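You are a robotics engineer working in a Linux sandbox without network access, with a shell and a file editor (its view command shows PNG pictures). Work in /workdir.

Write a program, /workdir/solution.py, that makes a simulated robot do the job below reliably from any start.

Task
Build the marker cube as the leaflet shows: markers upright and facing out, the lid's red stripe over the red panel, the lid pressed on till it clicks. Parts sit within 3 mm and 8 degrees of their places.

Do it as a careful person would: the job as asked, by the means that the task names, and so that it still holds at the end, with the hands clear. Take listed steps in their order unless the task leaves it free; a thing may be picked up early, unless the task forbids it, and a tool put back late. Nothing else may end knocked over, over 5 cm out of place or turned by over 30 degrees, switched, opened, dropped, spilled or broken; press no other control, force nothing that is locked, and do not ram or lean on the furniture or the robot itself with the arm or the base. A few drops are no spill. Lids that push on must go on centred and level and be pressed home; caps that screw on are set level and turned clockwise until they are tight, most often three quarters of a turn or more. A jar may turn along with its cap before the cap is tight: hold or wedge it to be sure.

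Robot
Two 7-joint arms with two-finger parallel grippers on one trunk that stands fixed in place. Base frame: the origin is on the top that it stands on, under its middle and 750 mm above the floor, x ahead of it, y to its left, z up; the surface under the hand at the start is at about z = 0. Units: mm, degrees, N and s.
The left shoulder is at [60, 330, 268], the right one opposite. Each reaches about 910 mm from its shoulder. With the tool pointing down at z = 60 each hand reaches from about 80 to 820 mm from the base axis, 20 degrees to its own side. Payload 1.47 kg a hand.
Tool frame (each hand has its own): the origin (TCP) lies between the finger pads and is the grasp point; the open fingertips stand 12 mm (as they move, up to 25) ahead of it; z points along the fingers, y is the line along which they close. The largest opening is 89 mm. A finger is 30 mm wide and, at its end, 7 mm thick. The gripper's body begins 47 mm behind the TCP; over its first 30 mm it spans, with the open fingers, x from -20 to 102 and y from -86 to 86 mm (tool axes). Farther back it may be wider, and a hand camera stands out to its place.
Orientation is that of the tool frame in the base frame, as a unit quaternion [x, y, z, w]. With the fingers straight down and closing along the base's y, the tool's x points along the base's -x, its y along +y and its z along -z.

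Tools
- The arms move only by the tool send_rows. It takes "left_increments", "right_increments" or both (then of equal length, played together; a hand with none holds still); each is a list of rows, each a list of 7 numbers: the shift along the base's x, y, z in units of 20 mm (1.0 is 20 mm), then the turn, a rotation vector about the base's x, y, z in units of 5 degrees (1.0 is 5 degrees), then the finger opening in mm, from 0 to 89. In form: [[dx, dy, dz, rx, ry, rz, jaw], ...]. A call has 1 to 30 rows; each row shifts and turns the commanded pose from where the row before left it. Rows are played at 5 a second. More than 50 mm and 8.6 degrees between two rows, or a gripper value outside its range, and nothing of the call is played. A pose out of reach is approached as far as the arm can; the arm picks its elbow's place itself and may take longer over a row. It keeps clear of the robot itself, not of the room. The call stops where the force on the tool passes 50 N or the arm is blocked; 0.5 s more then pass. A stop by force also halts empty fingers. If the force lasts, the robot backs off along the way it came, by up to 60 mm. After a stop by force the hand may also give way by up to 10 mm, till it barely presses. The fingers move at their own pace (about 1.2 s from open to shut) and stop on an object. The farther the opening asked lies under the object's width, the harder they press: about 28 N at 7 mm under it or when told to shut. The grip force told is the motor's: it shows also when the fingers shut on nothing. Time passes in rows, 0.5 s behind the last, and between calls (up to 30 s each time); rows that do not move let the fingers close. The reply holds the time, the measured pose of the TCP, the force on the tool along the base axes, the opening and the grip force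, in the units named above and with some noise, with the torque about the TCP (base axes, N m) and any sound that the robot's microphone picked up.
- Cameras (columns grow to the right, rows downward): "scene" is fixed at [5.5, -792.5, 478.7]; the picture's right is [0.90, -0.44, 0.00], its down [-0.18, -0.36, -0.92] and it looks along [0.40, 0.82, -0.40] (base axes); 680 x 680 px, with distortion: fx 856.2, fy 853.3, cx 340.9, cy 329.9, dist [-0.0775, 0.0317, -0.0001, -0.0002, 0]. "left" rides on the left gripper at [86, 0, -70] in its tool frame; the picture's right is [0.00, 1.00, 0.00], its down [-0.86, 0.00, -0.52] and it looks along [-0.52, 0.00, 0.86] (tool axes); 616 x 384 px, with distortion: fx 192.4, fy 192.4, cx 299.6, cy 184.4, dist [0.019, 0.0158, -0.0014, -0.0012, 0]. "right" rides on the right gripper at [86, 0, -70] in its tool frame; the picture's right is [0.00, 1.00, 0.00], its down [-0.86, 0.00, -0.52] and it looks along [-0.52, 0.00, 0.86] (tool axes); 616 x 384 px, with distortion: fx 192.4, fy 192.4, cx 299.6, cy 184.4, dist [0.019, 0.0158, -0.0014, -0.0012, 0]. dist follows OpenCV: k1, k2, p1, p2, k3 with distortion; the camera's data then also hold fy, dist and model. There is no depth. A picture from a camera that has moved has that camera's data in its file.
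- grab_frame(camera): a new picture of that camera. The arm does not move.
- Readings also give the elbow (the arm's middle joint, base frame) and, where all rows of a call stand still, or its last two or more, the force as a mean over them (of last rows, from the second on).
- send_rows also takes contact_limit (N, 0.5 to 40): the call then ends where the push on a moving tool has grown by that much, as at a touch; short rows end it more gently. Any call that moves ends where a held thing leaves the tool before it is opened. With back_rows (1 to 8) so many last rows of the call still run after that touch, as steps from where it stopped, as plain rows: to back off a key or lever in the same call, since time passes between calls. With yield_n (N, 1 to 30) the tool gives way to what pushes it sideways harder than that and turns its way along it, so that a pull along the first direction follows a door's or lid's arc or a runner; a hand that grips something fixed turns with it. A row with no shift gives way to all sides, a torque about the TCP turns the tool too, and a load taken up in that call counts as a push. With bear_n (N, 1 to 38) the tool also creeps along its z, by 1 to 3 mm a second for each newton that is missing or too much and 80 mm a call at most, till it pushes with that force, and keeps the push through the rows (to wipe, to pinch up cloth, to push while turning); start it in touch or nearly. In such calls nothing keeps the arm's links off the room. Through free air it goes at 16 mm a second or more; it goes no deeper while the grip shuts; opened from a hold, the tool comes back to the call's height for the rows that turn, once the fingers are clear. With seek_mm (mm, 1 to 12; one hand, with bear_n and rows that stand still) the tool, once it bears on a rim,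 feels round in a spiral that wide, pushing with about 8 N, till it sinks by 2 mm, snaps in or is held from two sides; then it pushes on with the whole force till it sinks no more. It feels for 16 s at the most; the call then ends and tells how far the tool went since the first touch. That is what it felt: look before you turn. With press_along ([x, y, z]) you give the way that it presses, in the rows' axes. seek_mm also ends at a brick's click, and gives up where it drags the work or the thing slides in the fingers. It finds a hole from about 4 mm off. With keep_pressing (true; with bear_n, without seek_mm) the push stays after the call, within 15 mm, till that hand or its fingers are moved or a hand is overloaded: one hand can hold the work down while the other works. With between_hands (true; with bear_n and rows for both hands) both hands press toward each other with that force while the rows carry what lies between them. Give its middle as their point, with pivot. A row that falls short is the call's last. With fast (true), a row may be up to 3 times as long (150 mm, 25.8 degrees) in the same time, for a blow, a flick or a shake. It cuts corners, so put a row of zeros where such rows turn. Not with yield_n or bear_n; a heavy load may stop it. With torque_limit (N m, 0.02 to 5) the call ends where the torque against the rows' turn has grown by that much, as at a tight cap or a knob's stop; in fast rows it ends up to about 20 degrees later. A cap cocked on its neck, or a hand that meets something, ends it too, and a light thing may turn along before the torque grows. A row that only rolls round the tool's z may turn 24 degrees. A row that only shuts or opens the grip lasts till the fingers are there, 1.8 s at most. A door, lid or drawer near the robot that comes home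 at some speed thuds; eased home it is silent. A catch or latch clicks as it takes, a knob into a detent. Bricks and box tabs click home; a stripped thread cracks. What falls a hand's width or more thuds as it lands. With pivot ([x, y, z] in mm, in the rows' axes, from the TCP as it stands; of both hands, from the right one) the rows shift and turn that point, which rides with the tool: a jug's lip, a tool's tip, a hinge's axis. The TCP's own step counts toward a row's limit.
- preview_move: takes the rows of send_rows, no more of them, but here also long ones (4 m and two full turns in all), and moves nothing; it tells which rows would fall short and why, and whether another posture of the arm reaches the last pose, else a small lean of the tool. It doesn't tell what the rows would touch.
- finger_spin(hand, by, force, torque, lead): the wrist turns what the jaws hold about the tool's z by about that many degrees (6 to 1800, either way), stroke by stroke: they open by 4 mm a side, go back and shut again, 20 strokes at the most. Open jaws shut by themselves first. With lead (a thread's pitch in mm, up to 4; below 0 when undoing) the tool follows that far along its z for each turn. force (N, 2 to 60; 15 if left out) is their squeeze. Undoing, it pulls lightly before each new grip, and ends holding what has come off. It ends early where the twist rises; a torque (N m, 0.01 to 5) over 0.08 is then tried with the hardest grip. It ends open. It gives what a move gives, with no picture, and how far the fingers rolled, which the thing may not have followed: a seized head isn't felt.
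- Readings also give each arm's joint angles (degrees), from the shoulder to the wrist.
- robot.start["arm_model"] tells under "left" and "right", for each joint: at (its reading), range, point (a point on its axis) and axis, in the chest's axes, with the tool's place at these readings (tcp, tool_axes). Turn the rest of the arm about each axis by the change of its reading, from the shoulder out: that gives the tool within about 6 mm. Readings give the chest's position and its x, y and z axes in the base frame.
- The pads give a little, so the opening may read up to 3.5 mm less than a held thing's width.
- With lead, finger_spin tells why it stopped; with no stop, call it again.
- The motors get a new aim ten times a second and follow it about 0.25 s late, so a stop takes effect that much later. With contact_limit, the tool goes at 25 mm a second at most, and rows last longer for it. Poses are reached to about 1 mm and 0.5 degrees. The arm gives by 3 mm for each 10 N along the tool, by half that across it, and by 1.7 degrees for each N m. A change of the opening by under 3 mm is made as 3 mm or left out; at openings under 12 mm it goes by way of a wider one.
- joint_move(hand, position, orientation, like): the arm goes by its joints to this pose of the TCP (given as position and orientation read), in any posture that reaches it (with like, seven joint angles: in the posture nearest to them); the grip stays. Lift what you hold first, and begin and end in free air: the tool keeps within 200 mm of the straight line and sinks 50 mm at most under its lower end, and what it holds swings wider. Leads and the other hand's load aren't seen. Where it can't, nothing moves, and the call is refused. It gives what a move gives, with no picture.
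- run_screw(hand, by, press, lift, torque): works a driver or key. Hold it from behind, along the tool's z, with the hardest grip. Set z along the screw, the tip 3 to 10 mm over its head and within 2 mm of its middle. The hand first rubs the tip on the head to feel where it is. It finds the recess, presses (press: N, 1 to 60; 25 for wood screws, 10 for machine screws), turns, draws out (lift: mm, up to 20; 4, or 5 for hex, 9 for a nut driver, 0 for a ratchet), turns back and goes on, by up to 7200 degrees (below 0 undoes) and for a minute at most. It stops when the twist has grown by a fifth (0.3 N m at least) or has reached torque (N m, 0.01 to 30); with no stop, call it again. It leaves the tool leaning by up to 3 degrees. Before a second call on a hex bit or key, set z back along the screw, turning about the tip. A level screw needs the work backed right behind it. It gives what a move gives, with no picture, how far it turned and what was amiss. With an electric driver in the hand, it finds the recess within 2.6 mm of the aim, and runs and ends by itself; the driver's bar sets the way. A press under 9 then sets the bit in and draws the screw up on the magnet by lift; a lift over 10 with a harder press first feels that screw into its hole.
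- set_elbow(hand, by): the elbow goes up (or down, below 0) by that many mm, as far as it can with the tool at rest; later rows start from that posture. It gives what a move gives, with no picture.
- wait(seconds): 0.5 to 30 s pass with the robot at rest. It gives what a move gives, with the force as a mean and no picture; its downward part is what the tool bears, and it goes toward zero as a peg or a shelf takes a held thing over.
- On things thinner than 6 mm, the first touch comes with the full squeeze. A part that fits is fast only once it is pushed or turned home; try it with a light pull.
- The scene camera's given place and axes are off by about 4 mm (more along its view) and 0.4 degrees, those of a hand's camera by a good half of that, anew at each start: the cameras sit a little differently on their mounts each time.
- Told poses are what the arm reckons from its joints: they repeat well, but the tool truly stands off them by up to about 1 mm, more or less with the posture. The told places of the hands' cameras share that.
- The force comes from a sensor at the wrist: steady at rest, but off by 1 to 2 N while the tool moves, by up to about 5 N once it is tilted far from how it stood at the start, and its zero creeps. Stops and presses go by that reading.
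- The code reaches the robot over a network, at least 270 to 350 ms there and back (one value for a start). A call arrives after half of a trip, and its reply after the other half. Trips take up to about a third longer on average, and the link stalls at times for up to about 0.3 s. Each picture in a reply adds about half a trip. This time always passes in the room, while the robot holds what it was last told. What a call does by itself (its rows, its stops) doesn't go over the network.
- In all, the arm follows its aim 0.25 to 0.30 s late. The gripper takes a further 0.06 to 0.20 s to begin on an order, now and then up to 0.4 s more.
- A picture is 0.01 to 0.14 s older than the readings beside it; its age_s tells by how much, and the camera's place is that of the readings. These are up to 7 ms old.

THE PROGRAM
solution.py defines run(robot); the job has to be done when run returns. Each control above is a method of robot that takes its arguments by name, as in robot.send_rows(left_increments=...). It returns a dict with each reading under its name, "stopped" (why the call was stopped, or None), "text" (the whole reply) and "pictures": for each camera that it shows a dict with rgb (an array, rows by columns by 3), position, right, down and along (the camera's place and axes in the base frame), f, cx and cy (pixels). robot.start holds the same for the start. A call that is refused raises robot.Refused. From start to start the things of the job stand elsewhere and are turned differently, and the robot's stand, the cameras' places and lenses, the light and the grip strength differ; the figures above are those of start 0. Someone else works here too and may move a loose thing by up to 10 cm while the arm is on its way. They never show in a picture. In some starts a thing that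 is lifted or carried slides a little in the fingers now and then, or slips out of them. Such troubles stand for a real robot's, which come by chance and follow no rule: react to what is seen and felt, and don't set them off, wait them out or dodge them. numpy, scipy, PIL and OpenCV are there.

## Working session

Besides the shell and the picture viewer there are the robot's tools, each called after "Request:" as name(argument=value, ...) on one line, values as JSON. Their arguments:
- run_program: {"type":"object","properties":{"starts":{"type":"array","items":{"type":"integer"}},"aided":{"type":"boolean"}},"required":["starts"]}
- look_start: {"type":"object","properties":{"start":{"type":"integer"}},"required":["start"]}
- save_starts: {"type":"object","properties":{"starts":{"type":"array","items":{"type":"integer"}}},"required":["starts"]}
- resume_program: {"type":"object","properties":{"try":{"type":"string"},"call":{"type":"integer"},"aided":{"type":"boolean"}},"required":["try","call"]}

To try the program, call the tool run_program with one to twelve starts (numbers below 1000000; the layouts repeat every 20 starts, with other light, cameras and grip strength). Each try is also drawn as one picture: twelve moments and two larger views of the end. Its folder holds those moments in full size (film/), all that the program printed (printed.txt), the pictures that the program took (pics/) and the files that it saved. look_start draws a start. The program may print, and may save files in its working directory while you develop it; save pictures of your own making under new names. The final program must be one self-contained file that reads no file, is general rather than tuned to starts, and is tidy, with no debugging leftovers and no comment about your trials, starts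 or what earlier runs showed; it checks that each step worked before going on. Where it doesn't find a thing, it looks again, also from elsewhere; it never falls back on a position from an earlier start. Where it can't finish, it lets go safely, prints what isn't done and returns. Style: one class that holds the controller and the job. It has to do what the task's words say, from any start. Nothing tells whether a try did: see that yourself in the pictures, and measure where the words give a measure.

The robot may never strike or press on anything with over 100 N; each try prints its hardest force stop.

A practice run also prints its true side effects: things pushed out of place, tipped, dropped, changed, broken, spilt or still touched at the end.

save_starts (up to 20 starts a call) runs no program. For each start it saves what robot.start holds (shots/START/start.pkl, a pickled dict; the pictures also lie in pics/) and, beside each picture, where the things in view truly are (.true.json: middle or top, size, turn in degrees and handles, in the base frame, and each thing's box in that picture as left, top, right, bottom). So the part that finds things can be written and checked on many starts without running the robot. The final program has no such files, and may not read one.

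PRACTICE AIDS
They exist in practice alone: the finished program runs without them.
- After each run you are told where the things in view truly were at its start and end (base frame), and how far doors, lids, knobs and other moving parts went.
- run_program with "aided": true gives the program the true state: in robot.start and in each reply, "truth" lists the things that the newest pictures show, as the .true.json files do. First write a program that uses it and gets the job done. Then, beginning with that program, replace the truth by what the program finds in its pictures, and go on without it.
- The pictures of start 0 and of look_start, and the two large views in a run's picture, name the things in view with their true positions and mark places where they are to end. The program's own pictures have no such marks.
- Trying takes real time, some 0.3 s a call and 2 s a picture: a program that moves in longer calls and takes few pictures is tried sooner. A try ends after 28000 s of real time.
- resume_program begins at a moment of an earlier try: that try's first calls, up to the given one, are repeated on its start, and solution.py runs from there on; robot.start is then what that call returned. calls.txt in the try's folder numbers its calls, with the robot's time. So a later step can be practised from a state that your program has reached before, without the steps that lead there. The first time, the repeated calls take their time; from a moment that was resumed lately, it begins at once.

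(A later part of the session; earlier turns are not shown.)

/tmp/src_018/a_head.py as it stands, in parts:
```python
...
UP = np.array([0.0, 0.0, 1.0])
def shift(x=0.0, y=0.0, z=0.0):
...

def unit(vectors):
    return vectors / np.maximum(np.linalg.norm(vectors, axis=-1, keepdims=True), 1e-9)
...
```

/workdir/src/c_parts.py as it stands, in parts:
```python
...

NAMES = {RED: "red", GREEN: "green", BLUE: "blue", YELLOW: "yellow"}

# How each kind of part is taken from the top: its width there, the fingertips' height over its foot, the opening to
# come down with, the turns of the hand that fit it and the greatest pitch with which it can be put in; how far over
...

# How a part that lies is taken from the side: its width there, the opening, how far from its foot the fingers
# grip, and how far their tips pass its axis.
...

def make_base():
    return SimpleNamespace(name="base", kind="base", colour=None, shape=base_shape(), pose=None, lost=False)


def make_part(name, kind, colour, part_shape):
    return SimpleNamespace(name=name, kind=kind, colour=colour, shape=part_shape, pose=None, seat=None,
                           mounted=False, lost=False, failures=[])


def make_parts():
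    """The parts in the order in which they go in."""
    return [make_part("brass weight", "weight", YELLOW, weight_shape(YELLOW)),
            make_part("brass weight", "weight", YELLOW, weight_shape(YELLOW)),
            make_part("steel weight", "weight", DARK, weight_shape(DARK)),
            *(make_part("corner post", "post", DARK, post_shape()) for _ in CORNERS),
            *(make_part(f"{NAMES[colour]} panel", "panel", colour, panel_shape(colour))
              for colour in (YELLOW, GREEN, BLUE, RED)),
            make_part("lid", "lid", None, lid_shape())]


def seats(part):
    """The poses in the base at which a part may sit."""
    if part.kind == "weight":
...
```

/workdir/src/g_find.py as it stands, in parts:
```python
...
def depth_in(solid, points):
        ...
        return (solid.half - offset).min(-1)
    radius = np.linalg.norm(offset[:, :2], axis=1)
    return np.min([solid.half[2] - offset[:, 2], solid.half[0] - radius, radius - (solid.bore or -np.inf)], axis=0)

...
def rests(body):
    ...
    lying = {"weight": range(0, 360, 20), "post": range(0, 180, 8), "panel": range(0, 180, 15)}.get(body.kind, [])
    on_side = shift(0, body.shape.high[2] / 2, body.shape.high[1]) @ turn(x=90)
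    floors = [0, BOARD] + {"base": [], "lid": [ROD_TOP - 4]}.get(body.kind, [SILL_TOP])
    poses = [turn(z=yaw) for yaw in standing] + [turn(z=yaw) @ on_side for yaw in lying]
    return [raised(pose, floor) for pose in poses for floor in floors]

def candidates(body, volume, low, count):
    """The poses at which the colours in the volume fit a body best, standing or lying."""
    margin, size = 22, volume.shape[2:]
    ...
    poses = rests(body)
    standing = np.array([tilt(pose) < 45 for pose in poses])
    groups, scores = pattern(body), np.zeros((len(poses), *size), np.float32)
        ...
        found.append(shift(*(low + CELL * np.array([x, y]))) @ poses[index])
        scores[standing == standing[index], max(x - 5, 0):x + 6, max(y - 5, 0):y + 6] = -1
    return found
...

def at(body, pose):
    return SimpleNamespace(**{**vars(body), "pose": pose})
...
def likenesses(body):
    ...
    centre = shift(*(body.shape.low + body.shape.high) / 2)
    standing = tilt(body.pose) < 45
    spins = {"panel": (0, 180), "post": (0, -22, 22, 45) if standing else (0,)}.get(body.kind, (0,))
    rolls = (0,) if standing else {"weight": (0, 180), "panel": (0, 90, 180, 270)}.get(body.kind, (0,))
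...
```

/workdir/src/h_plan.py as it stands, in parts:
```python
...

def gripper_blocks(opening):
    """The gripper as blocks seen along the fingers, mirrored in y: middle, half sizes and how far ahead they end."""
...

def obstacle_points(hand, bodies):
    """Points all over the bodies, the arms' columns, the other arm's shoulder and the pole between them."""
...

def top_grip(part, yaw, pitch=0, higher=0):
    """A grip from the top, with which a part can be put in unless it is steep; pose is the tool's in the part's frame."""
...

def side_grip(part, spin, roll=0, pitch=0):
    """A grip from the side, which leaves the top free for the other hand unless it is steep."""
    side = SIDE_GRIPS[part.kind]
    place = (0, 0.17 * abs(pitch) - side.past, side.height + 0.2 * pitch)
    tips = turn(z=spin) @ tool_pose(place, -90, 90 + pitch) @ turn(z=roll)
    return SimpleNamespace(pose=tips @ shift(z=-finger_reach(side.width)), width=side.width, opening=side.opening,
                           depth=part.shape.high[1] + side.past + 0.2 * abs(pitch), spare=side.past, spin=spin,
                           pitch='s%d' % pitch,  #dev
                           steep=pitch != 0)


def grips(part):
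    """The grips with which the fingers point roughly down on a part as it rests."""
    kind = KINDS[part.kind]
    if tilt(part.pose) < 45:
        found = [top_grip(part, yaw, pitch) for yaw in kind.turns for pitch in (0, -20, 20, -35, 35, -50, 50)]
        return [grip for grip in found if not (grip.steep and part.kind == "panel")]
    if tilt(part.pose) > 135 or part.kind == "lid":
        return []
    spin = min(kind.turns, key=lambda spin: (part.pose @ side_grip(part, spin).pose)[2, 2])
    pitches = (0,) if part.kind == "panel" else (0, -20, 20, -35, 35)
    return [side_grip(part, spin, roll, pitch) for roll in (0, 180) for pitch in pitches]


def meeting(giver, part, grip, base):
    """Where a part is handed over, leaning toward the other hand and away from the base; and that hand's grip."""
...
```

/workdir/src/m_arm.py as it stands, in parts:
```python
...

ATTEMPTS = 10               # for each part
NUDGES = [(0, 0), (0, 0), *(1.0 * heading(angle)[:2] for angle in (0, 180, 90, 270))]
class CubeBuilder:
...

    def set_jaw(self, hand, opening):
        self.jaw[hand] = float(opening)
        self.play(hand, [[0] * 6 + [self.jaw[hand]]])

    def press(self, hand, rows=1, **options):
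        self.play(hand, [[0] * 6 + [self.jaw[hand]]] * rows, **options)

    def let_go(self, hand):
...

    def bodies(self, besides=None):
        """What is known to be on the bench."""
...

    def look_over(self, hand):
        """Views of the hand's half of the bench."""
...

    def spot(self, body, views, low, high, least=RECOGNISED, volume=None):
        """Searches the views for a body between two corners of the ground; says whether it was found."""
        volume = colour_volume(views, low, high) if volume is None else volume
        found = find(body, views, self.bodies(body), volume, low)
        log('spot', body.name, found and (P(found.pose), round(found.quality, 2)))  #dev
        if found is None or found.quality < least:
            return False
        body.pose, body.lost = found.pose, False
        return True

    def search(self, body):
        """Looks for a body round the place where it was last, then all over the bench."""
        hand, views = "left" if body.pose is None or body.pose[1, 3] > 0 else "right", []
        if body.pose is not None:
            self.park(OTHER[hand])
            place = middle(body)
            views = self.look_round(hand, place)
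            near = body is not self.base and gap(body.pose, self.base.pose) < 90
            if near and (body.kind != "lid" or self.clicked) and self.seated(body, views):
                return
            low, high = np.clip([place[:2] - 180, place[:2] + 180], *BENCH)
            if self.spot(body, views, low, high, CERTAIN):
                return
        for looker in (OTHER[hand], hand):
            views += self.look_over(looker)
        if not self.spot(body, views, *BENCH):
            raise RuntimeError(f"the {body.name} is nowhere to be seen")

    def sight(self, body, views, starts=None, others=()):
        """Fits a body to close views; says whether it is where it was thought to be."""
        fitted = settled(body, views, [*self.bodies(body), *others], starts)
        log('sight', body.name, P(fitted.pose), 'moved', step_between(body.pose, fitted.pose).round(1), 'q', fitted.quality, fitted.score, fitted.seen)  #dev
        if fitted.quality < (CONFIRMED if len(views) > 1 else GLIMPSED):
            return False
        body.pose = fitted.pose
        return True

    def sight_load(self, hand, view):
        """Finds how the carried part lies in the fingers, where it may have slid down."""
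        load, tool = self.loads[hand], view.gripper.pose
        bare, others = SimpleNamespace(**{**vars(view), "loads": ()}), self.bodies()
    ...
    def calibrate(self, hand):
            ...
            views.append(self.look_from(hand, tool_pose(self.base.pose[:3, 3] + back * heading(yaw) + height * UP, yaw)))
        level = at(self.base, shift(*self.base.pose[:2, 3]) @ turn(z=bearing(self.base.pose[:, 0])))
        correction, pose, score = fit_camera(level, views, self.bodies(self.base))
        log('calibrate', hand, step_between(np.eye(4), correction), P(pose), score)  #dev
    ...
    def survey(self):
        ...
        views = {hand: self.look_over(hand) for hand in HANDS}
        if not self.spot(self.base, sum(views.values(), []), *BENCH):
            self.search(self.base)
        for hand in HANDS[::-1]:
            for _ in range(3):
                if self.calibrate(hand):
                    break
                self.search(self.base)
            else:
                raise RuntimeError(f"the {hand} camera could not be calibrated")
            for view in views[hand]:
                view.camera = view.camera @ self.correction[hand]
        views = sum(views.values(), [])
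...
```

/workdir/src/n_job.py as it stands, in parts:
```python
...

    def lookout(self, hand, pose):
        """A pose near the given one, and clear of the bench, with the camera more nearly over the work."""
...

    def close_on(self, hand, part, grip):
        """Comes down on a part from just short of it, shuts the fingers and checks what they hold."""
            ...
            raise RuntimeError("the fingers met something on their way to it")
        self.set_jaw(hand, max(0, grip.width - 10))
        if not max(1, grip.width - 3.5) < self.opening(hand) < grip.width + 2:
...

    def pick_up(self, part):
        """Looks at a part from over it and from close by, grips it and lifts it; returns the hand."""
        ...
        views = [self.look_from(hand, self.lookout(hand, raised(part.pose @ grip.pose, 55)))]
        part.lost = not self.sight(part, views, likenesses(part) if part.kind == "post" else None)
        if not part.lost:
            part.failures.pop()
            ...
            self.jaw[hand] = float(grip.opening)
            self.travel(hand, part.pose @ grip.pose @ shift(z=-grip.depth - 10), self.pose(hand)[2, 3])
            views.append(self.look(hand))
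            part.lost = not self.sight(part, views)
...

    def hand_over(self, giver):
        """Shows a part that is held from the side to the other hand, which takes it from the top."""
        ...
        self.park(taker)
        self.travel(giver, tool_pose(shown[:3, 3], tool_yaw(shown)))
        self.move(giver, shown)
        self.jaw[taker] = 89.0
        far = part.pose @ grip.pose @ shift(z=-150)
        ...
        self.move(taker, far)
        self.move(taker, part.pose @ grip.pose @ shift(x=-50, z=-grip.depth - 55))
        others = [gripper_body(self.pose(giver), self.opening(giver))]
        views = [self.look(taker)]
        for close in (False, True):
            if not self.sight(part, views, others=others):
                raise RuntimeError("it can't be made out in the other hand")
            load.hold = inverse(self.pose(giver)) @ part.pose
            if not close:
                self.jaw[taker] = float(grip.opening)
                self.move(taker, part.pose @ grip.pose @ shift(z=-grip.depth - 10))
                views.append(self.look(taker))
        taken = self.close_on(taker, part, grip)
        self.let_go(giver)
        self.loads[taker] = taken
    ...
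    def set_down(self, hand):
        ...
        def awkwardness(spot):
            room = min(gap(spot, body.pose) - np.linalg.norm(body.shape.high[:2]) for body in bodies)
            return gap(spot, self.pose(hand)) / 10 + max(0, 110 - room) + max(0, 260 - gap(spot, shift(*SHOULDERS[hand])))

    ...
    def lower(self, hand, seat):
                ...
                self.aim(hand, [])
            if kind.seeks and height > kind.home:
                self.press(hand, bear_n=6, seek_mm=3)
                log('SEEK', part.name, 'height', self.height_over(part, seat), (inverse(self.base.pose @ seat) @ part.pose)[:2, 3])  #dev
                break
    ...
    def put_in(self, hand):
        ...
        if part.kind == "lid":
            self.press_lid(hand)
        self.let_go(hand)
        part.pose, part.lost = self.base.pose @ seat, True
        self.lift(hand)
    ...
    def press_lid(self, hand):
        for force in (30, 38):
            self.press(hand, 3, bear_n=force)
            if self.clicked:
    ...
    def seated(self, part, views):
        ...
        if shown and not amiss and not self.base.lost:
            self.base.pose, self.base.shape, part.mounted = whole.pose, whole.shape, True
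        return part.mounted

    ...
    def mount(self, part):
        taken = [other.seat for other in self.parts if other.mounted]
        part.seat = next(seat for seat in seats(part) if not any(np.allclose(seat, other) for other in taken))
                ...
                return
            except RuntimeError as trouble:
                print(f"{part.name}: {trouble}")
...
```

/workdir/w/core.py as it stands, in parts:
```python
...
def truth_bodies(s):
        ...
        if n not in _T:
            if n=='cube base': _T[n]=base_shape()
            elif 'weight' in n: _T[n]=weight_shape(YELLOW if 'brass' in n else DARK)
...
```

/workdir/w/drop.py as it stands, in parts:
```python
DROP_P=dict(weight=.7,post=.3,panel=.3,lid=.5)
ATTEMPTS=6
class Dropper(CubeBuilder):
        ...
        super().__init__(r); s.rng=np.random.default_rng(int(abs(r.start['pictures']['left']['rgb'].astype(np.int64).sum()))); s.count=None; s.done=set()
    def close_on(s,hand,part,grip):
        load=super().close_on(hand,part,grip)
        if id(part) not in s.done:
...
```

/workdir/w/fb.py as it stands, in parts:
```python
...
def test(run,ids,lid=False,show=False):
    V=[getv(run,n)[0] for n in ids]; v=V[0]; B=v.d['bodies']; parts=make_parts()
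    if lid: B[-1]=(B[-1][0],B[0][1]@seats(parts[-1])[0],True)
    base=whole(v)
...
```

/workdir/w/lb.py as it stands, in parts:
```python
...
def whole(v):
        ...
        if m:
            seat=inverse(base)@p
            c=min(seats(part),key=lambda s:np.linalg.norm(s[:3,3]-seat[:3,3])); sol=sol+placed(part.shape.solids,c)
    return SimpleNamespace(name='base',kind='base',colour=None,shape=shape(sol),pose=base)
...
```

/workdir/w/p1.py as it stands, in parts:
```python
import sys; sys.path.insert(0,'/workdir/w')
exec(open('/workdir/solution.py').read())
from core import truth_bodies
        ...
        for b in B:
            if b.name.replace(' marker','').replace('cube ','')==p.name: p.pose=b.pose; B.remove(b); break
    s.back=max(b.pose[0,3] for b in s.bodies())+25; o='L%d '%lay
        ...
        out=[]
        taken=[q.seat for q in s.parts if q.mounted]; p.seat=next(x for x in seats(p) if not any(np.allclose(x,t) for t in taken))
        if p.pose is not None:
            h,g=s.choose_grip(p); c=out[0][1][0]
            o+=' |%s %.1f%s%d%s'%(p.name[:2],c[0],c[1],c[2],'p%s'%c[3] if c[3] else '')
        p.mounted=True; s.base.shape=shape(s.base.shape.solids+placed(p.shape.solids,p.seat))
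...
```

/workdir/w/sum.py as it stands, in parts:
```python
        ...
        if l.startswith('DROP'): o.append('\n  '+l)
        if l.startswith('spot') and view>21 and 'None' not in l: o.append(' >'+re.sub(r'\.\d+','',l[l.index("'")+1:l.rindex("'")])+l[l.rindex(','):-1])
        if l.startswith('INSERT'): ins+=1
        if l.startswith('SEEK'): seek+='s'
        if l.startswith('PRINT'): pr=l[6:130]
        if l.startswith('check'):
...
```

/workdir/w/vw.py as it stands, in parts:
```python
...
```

```bash
cd /workdir/w; cat lv.py; python lv.py 019_start240 3 1.2 120,0,500,280 140 141 142; cp /tmp/a.png /tmp/b.png; python lv.py 019_start246 3 1.2 120,0,500,280 122 123 124; python -c "
import cv2,numpy as np
a=cv2.imread('/tmp/b.png');b=cv2.imread('/tmp/a.png');cv2.imwrite('/tmp/a.png',np.vstack([a,b]))"
```

```text
from core import *
def lv(run,n):
    d=pickle.load(open(glob.glob(f'/workdir/runs/{run}*/v{n:03d}.pkl')[0],'rb'))
    v=make_view(d['picture'],d['camera'],gripper_body(d['tool'],d['opening'])); v.d=d; return v
def pic(run,n,crop=None,sc=1,gamma=.65):
    d=pickle.load(open(glob.glob(f'/workdir/runs/{run}*/v{n:03d}.pkl')[0],'rb'))
    return show(d['picture'],crop,sc,gamma,str(n))
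if __name__=='__main__':
    run,cols,sc=sys.argv[1],int(sys.argv[2]),float(sys.argv[3]); crop=None if sys.argv[4]=='-' else tuple(map(int,sys.argv[4].split(',')))
    mont([pic(run,int(n),crop,sc) for n in sys.argv[5:]],cols,'/tmp/a.png')
```

View /tmp/a.png

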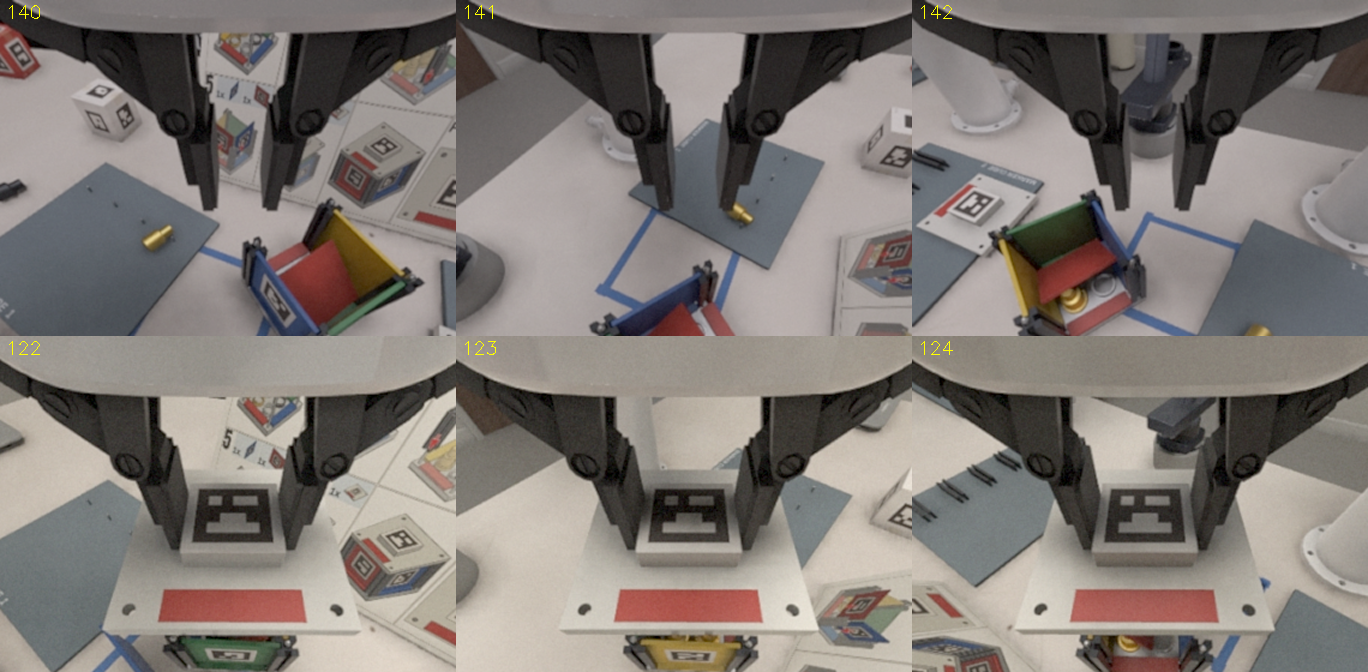

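```bash
cd /workdir/w; cp -r ../src /tmp/src_019; cat > /tmp/e1.py <<'E'
from ed import edit
edit('a_head.py',
('def unit(vectors):','''def grounded(pose):
    """The pose put level on the table."""
    return shift(*pose[:2, 3]) @ turn(z=bearing(pose[:, 0]))


def unit(vectors):'''))
edit('c_parts.py',
('NAMES = {RED: "red", GREEN: "green", BLUE: "blue", YELLOW: "yellow"}\n\n',''),
(('def make_base():',None),'''def make_base():
    return SimpleNamespace(name="base", kind="base", colour=None, shape=base_shape(), pose=None, lost=True)


def make_parts():
    """The parts in the order in which they go in, each with its seat in the base."""
    metals, parts = {YELLOW: "brass", DARK: "steel"}, []

    def add(name, kind, colour, part_shape, seat):
        parts.append(SimpleNamespace(name=name, kind=kind, colour=colour, shape=part_shape, seat=seat, pose=None,
                                     lost=True, mounted=False, failures=[]))

    for (x, y), ring in RINGS.items():
        if ring in metals:
            add(f"{metals[ring]} weight", "weight", ring, weight_shape(ring), shift(x * RING_PITCH, y * RING_PITCH, DECK))
    for x, y in CORNERS:
        add("corner post", "post", DARK, post_shape(), shift(x * ROD_PITCH, y * ROD_PITCH, DECK))
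    for name, colour in (("yellow", YELLOW), ("green", GREEN), ("blue", BLUE), ("red", RED)):
        add(f"{name} panel", "panel", colour, panel_shape(colour), turn(z=SIDES[colour]) @ shift(0, -ROD_PITCH, SILL_TOP))
    add("lid", "lid", None, lid_shape(), shift(z=DECK + POST_LENGTH))
    return parts
'''))
edit('g_find.py',
(('    on_side = shift(0, body','    return [raised(pose, floor)'),'''    leaning = range(0, 360, 15) if body.kind == "panel" else []
    floors = [0, BOARD] + {"base": [], "lid": [ROD_TOP - 4]}.get(body.kind, [SILL_TOP])
    toppled = np.array([0, body.shape.high[2] / 2, body.shape.high[1]])
    poses = [turn(z=yaw) @ shift(*toppled * np.sin(np.radians(lean))) @ turn(x=lean)
             for lean, yaws in ((0, standing), (25, leaning), (45, leaning), (65, leaning), (90, lying)) for yaw in yaws]
'''),
('standing or lying."""','standing, leaning or lying."""'),
('standing = np.array([tilt(pose) < 45 for pose in poses])','stances = np.digitize([tilt(pose) for pose in poses], (10, 80))'),
('scores[standing == standing[index]','scores[stances == stances[index]'),
('    standing = tilt(body.pose) < 45\n','    standing = tilt(body.pose) < 20\n'),
('''def at(body, pose):''','''def radius(body):
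    return np.linalg.norm(body.shape.high - body.shape.low) / 2


def at(body, pose):'''),
('''    radius = np.linalg.norm(offset[:, :2], axis=1)
    return np.min([solid.half[2] - offset[:, 2], solid.half[0] - radius, radius - (solid.bore or -np.inf)], axis=0)''',
'''    aside = np.linalg.norm(offset[:, :2], axis=1)
    return np.min([solid.half[2] - offset[:, 2], solid.half[0] - aside, aside - (solid.bore or -np.inf)], axis=0)'''),
('def radius(body):','def extent(body):'),
)
edit('h_plan.py',
(('def obstacle_points','def top_grip'),'''def body_points(body):
    inside = [grid_in(solid.centre - solid.half, solid.centre + solid.half, 8) for solid in body.shape.solids]
    return apply(body.pose, np.vstack([body.shape.edges[::3, :3], *inside]))


def obstacle_points(hand, bodies):
    """Points all over the bodies, the arms' columns, the other arm's shoulder and the pole between them."""
    own, other = SHOULDERS[hand], SHOULDERS[OTHER[hand]]
    columns = [place * [1, 1, 0] + radius * heading(angle) + height * UP
               for place, radius, foot in ((own, 62, 0), (other, 62, 0), (other, 108, 180), (UP, 30, 0))
               for angle in range(0, 360, 10) for height in range(foot, 360, 20)]
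    return np.vstack([columns, *map(body_points, bodies)])


def clearance(pose, opening, obstacles):
    """How near the gripper comes to obstacles on its way to a pose."""
    blocks = gripper_blocks(opening)
    local = apply(inverse(pose), obstacles)
    local = local[(abs(local[:, :2]) < 125).all(1) & (local[:, 2] < 45)]
    local[:, 1] = abs(local[:, 1])
    aside = (abs(local[:, None, :2] - blocks[:, :2]) - blocks[:, 2:4]).max(-1)
    return np.maximum(aside, local[:, None, 2] - blocks[:, 4]).min(initial=50)


def crowding(pose, opening, obstacles, back):
    """The cost of coming near obstacles, the boards and the clutter behind x = back."""
    corners = apply(pose, [(x + a * wide, b * (y + long), front)
                           for x, y, wide, long, front in gripper_blocks(opening) for a, b in CORNERS])
    beyond = np.max(corners[:, 0] - 0.7 * corners[:, 2]) - back
    room = min(clearance(pose, opening, obstacles), corners[2 * len(CORNERS):, 2].min() - BOARD)
    return max(0, 12 - room) / 8 + max(0, 4 - room) * 1.5 + max(0, beyond) / 12


'''),
(('def side_grip','def meeting'),'''def side_grip(part, spin, roll=0, pitch=0):
    """A grip from the side. It leaves the top free for the other hand, unless it is steep or on the part's ends."""
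    side, length, on_ends = SIDE_GRIPS[part.kind], part.shape.high[2], roll % 180 != 0
    width, height = (length, length / 2) if on_ends else (side.width, side.height)
    tips = (turn(z=spin) @ tool_pose((0, -side.past, height), -90, 90) @ turn(z=roll)
            @ shift(x=0.2 * pitch, z=-0.17 * abs(pitch)) @ turn(y=pitch))
    return SimpleNamespace(pose=tips @ shift(z=-finger_reach(width)), width=width, opening=min(89, width + 13),
                           depth=part.shape.high[1] + side.past + 0.2 * abs(pitch), spare=side.past, spin=spin,
                           pitch='s%d/%d' % (pitch, roll),  #dev
                           steep=on_ends or pitch != 0)


def grips(part):
    """The grips with which the fingers point roughly down on a part as it rests."""
    kind, found = KINDS[part.kind], []
    if tilt(part.pose) < 45:
        found += [top_grip(part, yaw, pitch) for yaw in kind.turns for pitch in PITCHES
                  if part.kind != "panel" or abs(pitch) <= kind.pitch]
    if tilt(part.pose) > 30 and part.kind in SIDE_GRIPS:
        spin = min(kind.turns, key=lambda spin: (part.pose @ side_grip(part, spin).pose)[2, 2])
        found += [side_grip(part, spin, roll, pitch) for roll in range(0, 360, 90) for pitch in PITCHES[:-2]]
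    return [grip for grip in found if tilt(part.pose @ grip.pose) > 125]


'''),
('def gripper_blocks','PITCHES = (0, -20, 20, -35, 35, -50, 50)\n\n\ndef gripper_blocks'),
)
edit('c_parts.py',
(('# How a part that lies','def make_base'),'''# How a part that lies is taken from the side: its width there, how far from its foot the fingers grip, and how far
# their tips pass its axis.
SIDE_GRIPS = {"weight": SimpleNamespace(width=22, height=12, past=6),
              "post": SimpleNamespace(width=18, height=25, past=5),
              "panel": SimpleNamespace(width=PANEL_WIDTH, height=PANEL_HEIGHT / 2, past=2.5)}


'''))
E
PYTHONPATH=. python /tmp/e1.py; cat > /tmp/t.py <<'E'
import sys; sys.path.insert(0,'/workdir/w')
from core import *
new=side_grip
g={}
import glob
for f in sorted(glob.glob('/tmp/src_019/[a-h]_*.py')): exec(open(f).read(),g)
p=make_parts()[0]
for roll in (0,180):
  for pitch in (20,-20):
    print(roll,pitch,[np.abs(g['side_grip'](p,30,roll,q).pose-new(p,30,roll,pitch).pose).max().round(2) for q in (20,-20)])
E
python /tmp/t.py
```

```text
0 20 [np.float64(9.05), np.float64(0.0)]
0 -20 [np.float64(0.0), np.float64(9.05)]
180 20 [np.float64(0.0), np.float64(9.05)]
180 -20 [np.float64(9.05), np.float64(0.0)]
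```

```bash
cd /workdir/w; cat > /tmp/e2.py <<'E'
from ed import edit
edit('c_parts.py',
('''        parts.append(SimpleNamespace(name=name, kind=kind, colour=colour, shape=part_shape, seat=seat, pose=None,
                                     lost=True, mounted=False, failures=[]))''',
'''        parts.append(SimpleNamespace(name=name, kind=kind, colour=colour, shape=part_shape, seat=seat, pose=None,
                                     number=len(parts), lost=True, mounted=False, failures=[]))'''))
edit('m_arm.py',
('ATTEMPTS = 10 ','ATTEMPTS = 12 '),
('''    def set_jaw(self, hand, opening):
        self.jaw[hand] = float(opening)
        self.play(hand, [[0] * 6 + [self.jaw[hand]]])

    def press(self, hand, rows=1, **options):
        self.play(hand, [[0] * 6 + [self.jaw[hand]]] * rows, **options)
''','''    def stand(self, hand, rows=1, **options):
        self.play(hand, [[0] * 6 + [self.jaw[hand]]] * rows, **options)

    def set_jaw(self, hand, opening, **options):
        self.jaw[hand] = float(opening)
        self.stand(hand, **options)
'''),
(('    def bodies(self','    def look_over'),'''    def loose_parts(self, besides=None):
        """The parts that are known to lie about."""
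        absent = [besides, *(load.part for load in self.loads.values())]
        return [part for part in self.parts if not (part.mounted or part.lost or any(part is other for other in absent))]

    def bodies(self, besides=None):
        """What is known to be on the bench."""
        base = [] if besides is self.base or self.base.pose is None else [self.base]
        return base + self.loose_parts(besides) + self.holders

'''),
(('    def spot(self','    def sight(self'),'''    def spot(self, body, views, low, high, least=RECOGNISED, volume=None):
        """Searches the views for a body between two corners of the ground; returns how well it fits, or 0."""
        volume = colour_volume(views, low, high) if volume is None else volume
        found = find(body, views, self.bodies(body), volume, low)
        log('spot', body.name, found and (P(found.pose), round(found.quality, 2)))  #dev
        if found is None or found.quality < least:
            return 0
        body.pose, body.lost = found.pose, False
        return found.quality

    def search(self, body):
        """Looks for a body round the place where it was last, then all over the bench."""
        nearer = "left" if body.pose is None or body.pose[1, 3] > 0 else "right"
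        hand, views, quality = OTHER[nearer] if nearer in self.loads else nearer, [], 0
        if body.pose is not None:
            self.park(OTHER[hand])
            views = self.look_round(hand, middle(body))
            if body is not self.base and self.fell_into_seat(body, views):
                return
            corners = np.clip(middle(body)[:2] + [[-180], [180]], *BENCH)
            quality = self.spot(body, views, *corners)
        if quality < CERTAIN:
            for looker in (OTHER[hand], hand):
                views += self.look_over(looker)
            self.spot(body, views, *BENCH, least=max(quality, RECOGNISED))

    def fell_into_seat(self, part, views):
        """Looks at what a missing part has done: notes the parts that it upset, and says whether it is in its seat."""
        for other in self.loose_parts():
            if other.number > part.number and gap(other.pose, part.pose) < 130:
                other.lost = not self.sight(other, views)
        near = gap(part.pose, self.base.pose) < 90
        return near and (part.kind != "lid" or self.clicked) and self.seated(part, views)

    def locate(self, part):
        """Searches for the part and the base if they are missing, and for other parts that have left their places."""
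        for body in (*self.parts, self.base):
            needed = body is part or body is self.base
            if body.lost and (needed or body.pose is not None):
                self.search(body)
            if body.lost and not needed:
                body.pose = None
        for body in (part, self.base):
            if body.lost:
                raise RuntimeError(f"the {body.name} is nowhere to be seen")

'''),
('level = at(self.base, shift(*self.base.pose[:2, 3]) @ turn(z=bearing(self.base.pose[:, 0])))\n        correction, pose, score = fit_camera(level, views,',
 'correction, pose, score = fit_camera(at(self.base, grounded(self.base.pose)), views,'),
('''        if not self.spot(self.base, sum(views.values(), []), *BENCH):
            self.search(self.base)
        for hand in HANDS[::-1]:
            for _ in range(3):
                if self.calibrate(hand):
                    break
                self.search(self.base)
            else:
                raise RuntimeError(f"the {hand} camera could not be calibrated")
''','''        self.spot(self.base, sum(views.values(), []), *BENCH)
        for hand in HANDS[::-1]:
            for _ in range(4):
                if self.base.lost:
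                    self.search(self.base)
                self.base.lost = self.base.lost or not self.calibrate(hand)
                if not self.base.lost:
                    break
            else:
                raise RuntimeError(f"the {hand} camera does not show the base clearly")
'''),
)
edit('n_job.py',
('''    def lookout(self''','''    def room_around(self, part):
        """The least room that the best grip on a part leaves to the parts that could be set aside, and to which."""
        grip = self.choose_grip(part)[1]
        rooms = [(clearance(part.pose @ grip.pose, grip.opening, body_points(other)), other)
                 for other in self.loose_parts(part) if other.kind != "panel" or tilt(other.pose) > 10]
        log('room', part.name, min([room for room, _ in rooms], default=50))  #dev
        return min(rooms, key=lambda pair: pair[0], default=(np.inf, None))

    def next_to_take(self, part):
        """The part, or a neighbour that leaves the fingers no room and is itself easier to get at."""
        room, neighbour = self.room_around(part)
        return neighbour if room < 1 and self.room_around(neighbour)[0] > room else part

    def lookout(self'''),
('def close_on(self, hand, part, grip):','def close_on(self, hand, part, grip, **options):'),
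('self.set_jaw(hand, max(0, grip.width - 10))','self.goal = self.pose(hand)  #dev\n        self.set_jaw(hand, max(0, grip.width - 10), **options)'),
('''        part.lost = not self.sight(part, views, likenesses(part) if part.kind == "post" else None)
''','''        ambiguous = part.kind == "post" or (part.kind == "panel" and tilt(part.pose) > 20)
        part.lost = not self.sight(part, views, likenesses(part) if ambiguous else None)
'''),
('''            self.travel(hand, part.pose @ grip.pose @ shift(z=-grip.depth - 10), self.pose(hand)[2, 3])
''','''            self.descend(hand, part.pose @ grip.pose @ shift(z=-grip.depth - 10))
'''),
('''    def pick_up(self, part):''','''    def descend(self, hand, goal):
        """Goes across to over a pose and gently down to it."""
        height = max(goal[2, 3], self.pose(hand)[2, 3])
        self.travel(hand, raised(goal, height - goal[2, 3]), height)
        if self.feel(hand, goal):
            raise RuntimeError("the fingers met something on their way to it")

    def pick_up(self, part):'''),
(('''        self.move(taker, part.pose @ grip.pose @ shift(x=-50''','        self.let_go(giver)'),'''        others = [gripper_body(self.pose(giver), self.opening(giver))]
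        if part.kind == "panel" and load.grip.spin == 0:
            self.check_upright(taker, load, others)
        views = []
        for opening, back, above in ((89, 50, 55), (grip.opening + 8, 0, 10)):
            self.jaw[taker] = float(opening)
            self.move(taker, part.pose @ grip.pose @ shift(x=-back, z=-grip.depth - above))
            views.append(self.look(taker))
            self.sight(part, views, others=others)
            load.hold = inverse(self.pose(giver)) @ part.pose
        taken = self.close_on(taker, part, grip, yield_n=3)
'''),
('''        self.travel(giver, tool_pose(shown[:3, 3], tool_yaw(shown)))
''','''        self.travel(giver, tool_pose(shown[:3, 3], tool_yaw(shown)))
        self.sight_load(giver, self.look(giver))
'''),
('''    def hand_over(self''','''    def check_upright(self, hand, load, others):
        """Looks at the marker of a panel that lay face down; if it is upside down, it has to be shown anew."""
        panel, flip = load.part, shift(z=PANEL_HEIGHT) @ turn(y=180)
        self.move(hand, panel.pose @ tool_pose((0, -40, 144), 90))
        views = [self.look(hand)]
        upright, flipped = (fit(at(panel, pose), views, others, [3, 3, 3, 1, 1, 1]).score
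                            for pose in (panel.pose, panel.pose @ flip))
        log('UPRIGHT', upright, flipped)  #dev
        if flipped > upright:
            load.hold, load.rest, load.grip.pose = load.hold @ flip, load.rest @ flip, flip @ load.grip.pose
            raise RuntimeError("it is upside down")

    def hand_over(self'''),
('''            room = min(gap(spot, body.pose) - np.linalg.norm(body.shape.high[:2]) for body in bodies)
''','''            room = min(gap(spot, shift(*middle(body))) - extent(body) for body in bodies)
'''),
('''            if kind.seeks and height > kind.home:
                self.press(hand, bear_n=6, seek_mm=3)
''','''            if part.kind == "lid" and height > kind.home:
                self.stand(hand, 3, bear_n=20)
                log('PUSH', part.name, 'height', self.height_over(part, seat), (inverse(self.base.pose @ seat) @ part.pose)[:2, 3])  #dev
            if kind.seeks and self.height_over(part, seat) > kind.home:
                self.stand(hand, bear_n=6, seek_mm=3)
'''),
('''            self.press_lid(hand)
''','''            self.press_lid(hand)
            self.base.pose = grounded(part.pose)
'''),
('self.press(hand, 3, bear_n=force)','self.stand(hand, 3, bear_n=force)'),
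('''            self.base.pose, self.base.shape, part.mounted = whole.pose, whole.shape, True
''','''            self.base.pose, self.base.shape, part.mounted, part.lost = whole.pose, whole.shape, True, False
'''),
(('        taken = [other.seat','            except RuntimeError as trouble'),'''        """Gets a part into its seat, starting again from what is seen whenever a step fails."""
        for _ in range(ATTEMPTS):
            log('====', part.name)  #dev
            try:
                self.locate(part)
                if part.mounted:
                    return
                hand = next(iter(self.loads), None) or self.pick_up(self.next_to_take(part))
                load = self.loads[hand]
                if load.part is not part or load.grip.steep:
                    log('TROUBLE ASIDE', load.part.name, load.grip.pitch)  #dev
                    self.set_down(hand)
                    continue
                self.put_in(hand if load.grip.spin is None else self.hand_over(hand))
                return
'''),
)
E
PYTHONPATH=. python /tmp/e2.py; sed -i 's/def close_on(s,hand,part,grip):/def close_on(s,hand,part,grip,**o):/; s/super().close_on(hand,part,grip)/super().close_on(hand,part,grip,**o)/; s/ATTEMPTS=6/ATTEMPTS=8/' drop.py
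python - <<'E'
s=open('/workdir/w/lb.py').read()
s=s.replace("""            seat=inverse(base)@p
            c=min(seats(part),key=lambda s:np.linalg.norm(s[:3,3]-seat[:3,3])); sol=sol+placed(part.shape.solids,c)""","""            sol=sol+placed(part.shape.solids,part.seat)""")
open('/workdir/w/lb.py','w').write(s)
s=open('/workdir/w/p1.py').read()
s=s.replace("p.pose=b.pose; B.remove(b); break","p.pose=b.pose; p.lost=False; B=[x for x in B if x is not b]; break").replace("        taken=[q.seat for q in s.parts if q.mounted]; p.seat=next(x for x in seats(p) if not any(np.allclose(x,t) for t in taken))\n","")
s=s.replace("h,g=s.choose_grip(p); c=out[0][1][0]","r=s.room_around(p)[0]; c=out[0][1][0]").replace("o+=' |%s %.1f%s%d%s'%(p.name[:2],c[0],c[1],c[2],'p%s'%c[3] if c[3] else '')","o+=' |%s %.1f%s%s r%.0f'%(p.name[:2],c[0],c[1],'p%s'%c[3] if c[3] else '',r)")
open('/workdir/w/p1.py','w').write(s)
s=open('/workdir/w/sum.py').read()
s=s.replace("if l.startswith('spot') and view>21 and 'None' not in l:","if l.startswith('spot') and view>21 and \"'\" in l:").replace("        if l.startswith('SEEK'): seek+='s'\n","        if l.startswith('SEEK'): seek+='s'\n        if l.startswith('PUSH'): seek+='p'\n        if l.startswith('UPRIGHT'): o.append(' '+l)\n")
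s=s.replace("if l.startswith('spot') and 'None' in l: o.append(' [%s]'%l)","if l.startswith('spot') and 'None' in l: o.append(' [no %s]'%l[5:9])")
open('/workdir/w/sum.py','w').write(s)
E
sed -i 's/seats(parts\[-1\])\[0\]/parts[-1].seat/' fb.py
python build.py full; time python p1.py 0 1 2 3 4 5 6 7 8 9 10 11 12 13 14 15 16 17 18 19
```

```text
1549 lines
L0  |br 0.9l r18 |br 3.4lps0/180 r16 |st 2.8lp20 r50 |co 1.0l r33 |co 0.9l r32 |co 0.8l r32 |co 0.7l r50 |ye 2.2r r50 |gr 1.5r r50 |bl 4.5rp20 r50 |re 1.5r r50 |li 1.1r rinf
L1  |br 1.0l r15 |br 1.0l r19 |st 0.7l r50 |co 1.0l r32 |co 1.0l r32 |co 0.9l r32 |co 0.9l r50 |ye 1.9r r50 |gr 1.5r r50 |bl 2.0r r50 |re 1.3r r50 |li 1.1r rinf
L2  |br 1.0l r19 |br 1.2l r14 |st 0.7l r50 |co 1.0l r32 |co 0.9l r32 |co 0.8l r32 |co 0.8l r50 |ye 2.0r r50 |gr 1.6r r50 |bl 1.4r r50 |re 1.4r r50 |li 0.7r rinf
L3  |br 0.6l r13 |br 3.7lps0/180 r17 |st 3.0lp20 r41 |co 0.8l r32 |co 0.9l r32 |co 0.8l r32 |co 0.8l r50 |ye 1.8r r50 |gr 3.2r r50 |bl 2.7rp20 r50 |re 1.1r r50 |li 0.7l rinf
L4  |br 1.2l r10 |br 1.1l r37 |st 7.1lps-20/90 r50 |co 1.0l r32 |co 0.9l r32 |co 1.0l r32 |co 0.8l r50 |ye 1.4r r50 |gr 1.9r r50 |bl 2.3r r50 |re 1.7r r50 |li 1.0r rinf
L5  |br 0.9l r19 |br 0.9l r19 |st 3.1lp20 r50 |co 1.0l r32 |co 0.9l r32 |co 1.0l r32 |co 1.0l r50 |ye 1.7r r50 |gr 2.0r r50 |bl 2.3r r50 |re 1.1r r50 |li 1.4l rinf
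L6  |br 2.4lp20 r12 |br 0.8l r30 |st 3.5lp20 r50 |co 1.0l r32 |co 0.9l r32 |co 0.8l r32 |co 0.8l r50 |ye 2.1l r50 |gr 1.5r r50 |bl 4.1rp20 r50 |re 2.3r r50 |li 1.2l rinf
L7  |br 0.8l r15 |br 1.2r r14 |st 3.0lp20 r48 |co 0.8l r32 |co 0.8l r32 |co 0.8l r33 |co 0.8l r50 |ye 1.8r r50 |gr 2.0r r50 |bl 9.0rp20 r50 |re 1.2r r50 |li 1.0r rinf
L8  |br 1.1l r10 |br 3.4lps0/0 r30 |st 1.6l r47 |co 0.9l r32 |co 0.9l r32 |co 0.9l r32 |co 0.9l r50 |ye 1.6r r50 |gr 2.0r r50 |bl 2.4r r50 |re 1.2r r50 |li 1.2r rinf
L9  |br 1.2l r11 |br 3.3lps0/0 r29 |st 3.2lps0/180 r50 |co 0.9l r32 |co 1.0l r32 |co 0.9l r32 |co 0.9r r50 |ye 1.7r r50 |gr 2.0r r50 |bl 1.0r r50 |re 1.4r r50 |li 1.0r rinf
L10  |br 0.9l r13 |br 1.1l r22 |st 0.7l r50 |co 0.9l r32 |co 0.9l r32 |co 0.9l r32 |co 0.9l r50 |ye 1.8r r50 |gr 1.9r r50 |bl 2.5r r50 |re 1.1r r50 |li 1.1r rinf
L11  |br 0.7l r30 |br 1.2l r12 |st 1.1l r41 |co 1.0l r32 |co 1.0l r32 |co 0.9l r32 |co 0.8l r50 |ye 2.0r r50 |gr 1.5r r50 |bl 2.1r r50 |re 1.4r r50 |li 1.1l rinf
L12  |br 0.9l r15 |br 0.9l r30 |st 7.1lps-20/270 r50 |co 1.0l r32 |co 1.0l r32 |co 0.9l r32 |co 0.9l r50 |ye 2.0r r50 |gr 2.1r r50 |bl 2.0r r50 |re 1.3r r50 |li 1.1r rinf
L13  |br 0.9l r15 |br 0.7l r39 |st 3.5rps0/0 r50 |co 1.0l r32 |co 0.8l r32 |co 0.9l r32 |co 0.8l r50 |ye 1.5r r50 |gr 1.9r r50 |bl 2.4r r50 |re 1.8r r50 |li 1.1r rinf
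L14  |br 1.0l r17 |br 1.1l r15 |st 7.2lps-20/0 r50 |co 1.1l r31 |co 1.0l r32 |co 0.9l r32 |co 0.9l r50 |ye 2.0r r50 |gr 1.5r r50 |bl 2.1r r50 |re 1.5r r50 |li 1.0r rinf
L15  |br 0.7l r30 |br 0.8l r30 |st 2.7lp20 r50 |co 1.0l r32 |co 0.9l r32 |co 1.0l r32 |co 0.8l r50 |ye 1.4r r50 |gr 1.8r r50 |bl 2.4r r50 |re 1.7r r50 |li 1.1r rinf
L16  |br 0.7l r16 |br 1.2l r19 |st 2.5lp20 r50 |co 1.0l r32 |co 0.9l r32 |co 0.9l r32 |co 0.8l r50 |ye 1.7r r50 |gr 1.7r r50 |bl 2.3r r50 |re 1.6r r50 |li 1.2r rinf
L17  |br 0.7l r19 |br 1.2l r12 |st 0.7l r30 |co 0.9l r32 |co 1.0l r32 |co 0.9l r32 |co 0.9l r50 |ye 1.9r r50 |gr 1.9r r50 |bl 1.8r r50 |re 1.2r r50 |li 1.1l rinf
L18  |br 0.7l r28 |br 3.2lps0/180 r22 |st 1.1l r43 |co 1.0l r32 |co 0.9l r32 |co 0.9l r32 |co 0.8l r50 |ye 1.4r r50 |gr 1.9r r50 |bl 2.3r r50 |re 1.7r r50 |li 1.3r rinf
L19  |br 1.0l r14 |br 1.6l r13 |st 2.7lp20 r50 |co 1.0l r32 |co 0.9l r32 |co 0.8l r32 |co 0.8l r50 |ye 2.1r r50 |gr 1.5r r50 |bl 4.7rp20 r50 |re 1.3r r50 |li 0.7r rinf
real	1m13.460s
user	1m11.889s
sys	0m0.119s
```

```bash
cd /workdir/w; cat > /tmp/t.py <<'E'
import sys; sys.path.insert(0,'/workdir/w')
exec(open('/workdir/solution.py').read())
from core import truth_bodies
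log=lambda *a: None
for lay in (4,12,14):
    s=CubeBuilder(SimpleNamespace(start={})); B=truth_bodies(lay); s.base.pose=[b for b in B if b.name=='cube base'][0].pose
    for p in s.parts:
        for b in B:
            if b.name.replace(' marker','').replace('cube ','')==p.name: p.pose=b.pose; p.lost=False; B=[x for x in B if x is not b]; break
    s.back=max(b.pose[0,3] for b in s.bodies())+25
    for p in s.parts[:2]: p.mounted=True; s.base.shape=shape(s.base.shape.solids+placed(p.shape.solids,p.seat))
    p=s.parts[2]; _print('L',lay,middle(p).round(),s.base.pose[:3,3])
    for hand in HANDS:
        ob=obstacle_points(hand,s.bodies(p))
        for g in grips(p):
            if g.steep: continue
            pose=p.pose@g.pose
            m,t=meeting(hand,p,g,s.base)
            _print(hand,g.pitch,'yaw%d'%tool_yaw(pose),'strain %.1f %.1f crowd %.1f'%(strain(hand,pose),strain(hand,raised(pose,120)),crowding(pose,g.opening,ob,s.back)),'meet %.1f'%(strain(hand,m@g.pose)/3),'seat %.1f'%s.best_seating(OTHER[hand],p,t,ob)[0])
E
python /tmp/t.py; grep -h -A1 "==== steel" ../runs/018_start224/log.txt ../runs/018_start232/log.txt | grep plans
```

```text
L 4 [198. 227.  11.] [375.  35.   0.]
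left s0/0 yaw-182 strain 14.1 0.4 crowd 0.0 meet 0.2 seat 0.7
left s0/180 yaw-1 strain 15.8 2.2 crowd 0.0 meet 0.1 seat 0.7
right s0/0 yaw-182 strain 9.7 9.7 crowd 0.4 meet 0.2 seat 0.6
right s0/180 yaw-1 strain 9.5 9.5 crowd 21.3 meet 0.1 seat 0.6
L 12 [184. 221.  11.] [392.  97.   0.]
left s0/0 yaw0 strain 27.0 1.2 crowd 0.0 meet 0.2 seat 0.6
left s0/180 yaw-181 strain 26.2 0.5 crowd 0.0 meet 0.1 seat 0.6
right s0/0 yaw0 strain 15.9 15.9 crowd 21.4 meet 0.2 seat 0.5
right s0/180 yaw-181 strain 16.2 16.2 crowd 17.5 meet 0.1 seat 0.5
L 14 [178. 254.  11.] [311. -26.   0.]
left s0/0 yaw-182 strain 33.7 0.4 crowd 0.0 meet 0.2 seat 0.4
left s0/180 yaw-1 strain 35.8 2.6 crowd 8.6 meet 0.1 seat 0.4
right s0/0 yaw-182 strain 20.3 20.3 crowd 27.0 meet 0.2 seat 0.5
right s0/180 yaw-1 strain 20.0 20.0 crowd 27.0 meet 0.1 seat 0.5
plans [(4.2, 'r', -182, 's0'), (7.3, 'l', -182, 's20'), (7.6, 'r', -2, 's20'), (7.7, 'r', -182, 's20')]
plans [(5.0, 'r', -182, 's0'), (7.3, 'l', -182, 's20'), (7.6, 'r', -2, 's20'), (8.2, 'l', -182, 's35')]
plans [(5.8, 'r', -182, 's0'), (7.3, 'l', -182, 's20'), (7.6, 'r', -2, 's20'), (8.2, 'l', -182, 's35')]
plans [(6.6, 'r', -182, 's0'), (7.3, 'l', -182, 's20'), (7.6, 'r', -2, 's20'), (8.2, 'l', -182, 's35')]
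plans [(7.3, 'l', -182, 's20'), (7.4, 'r', -182, 's0'), (7.6, 'r', -2, 's20'), (8.2, 'l', -182, 's35')]
plans [(3.4, 'l', -2, 's0'), (3.4, 'r', -2, 's0'), (3.5, 'l', -182, 's0'), (3.6, 'r', -182, 's0')]
plans [(4.3, 'r', -182, 's0'), (7.3, 'l', -182, 's20'), (7.7, 'r', -182, 's20'), (7.8, 'r', -2, 's20')]
```

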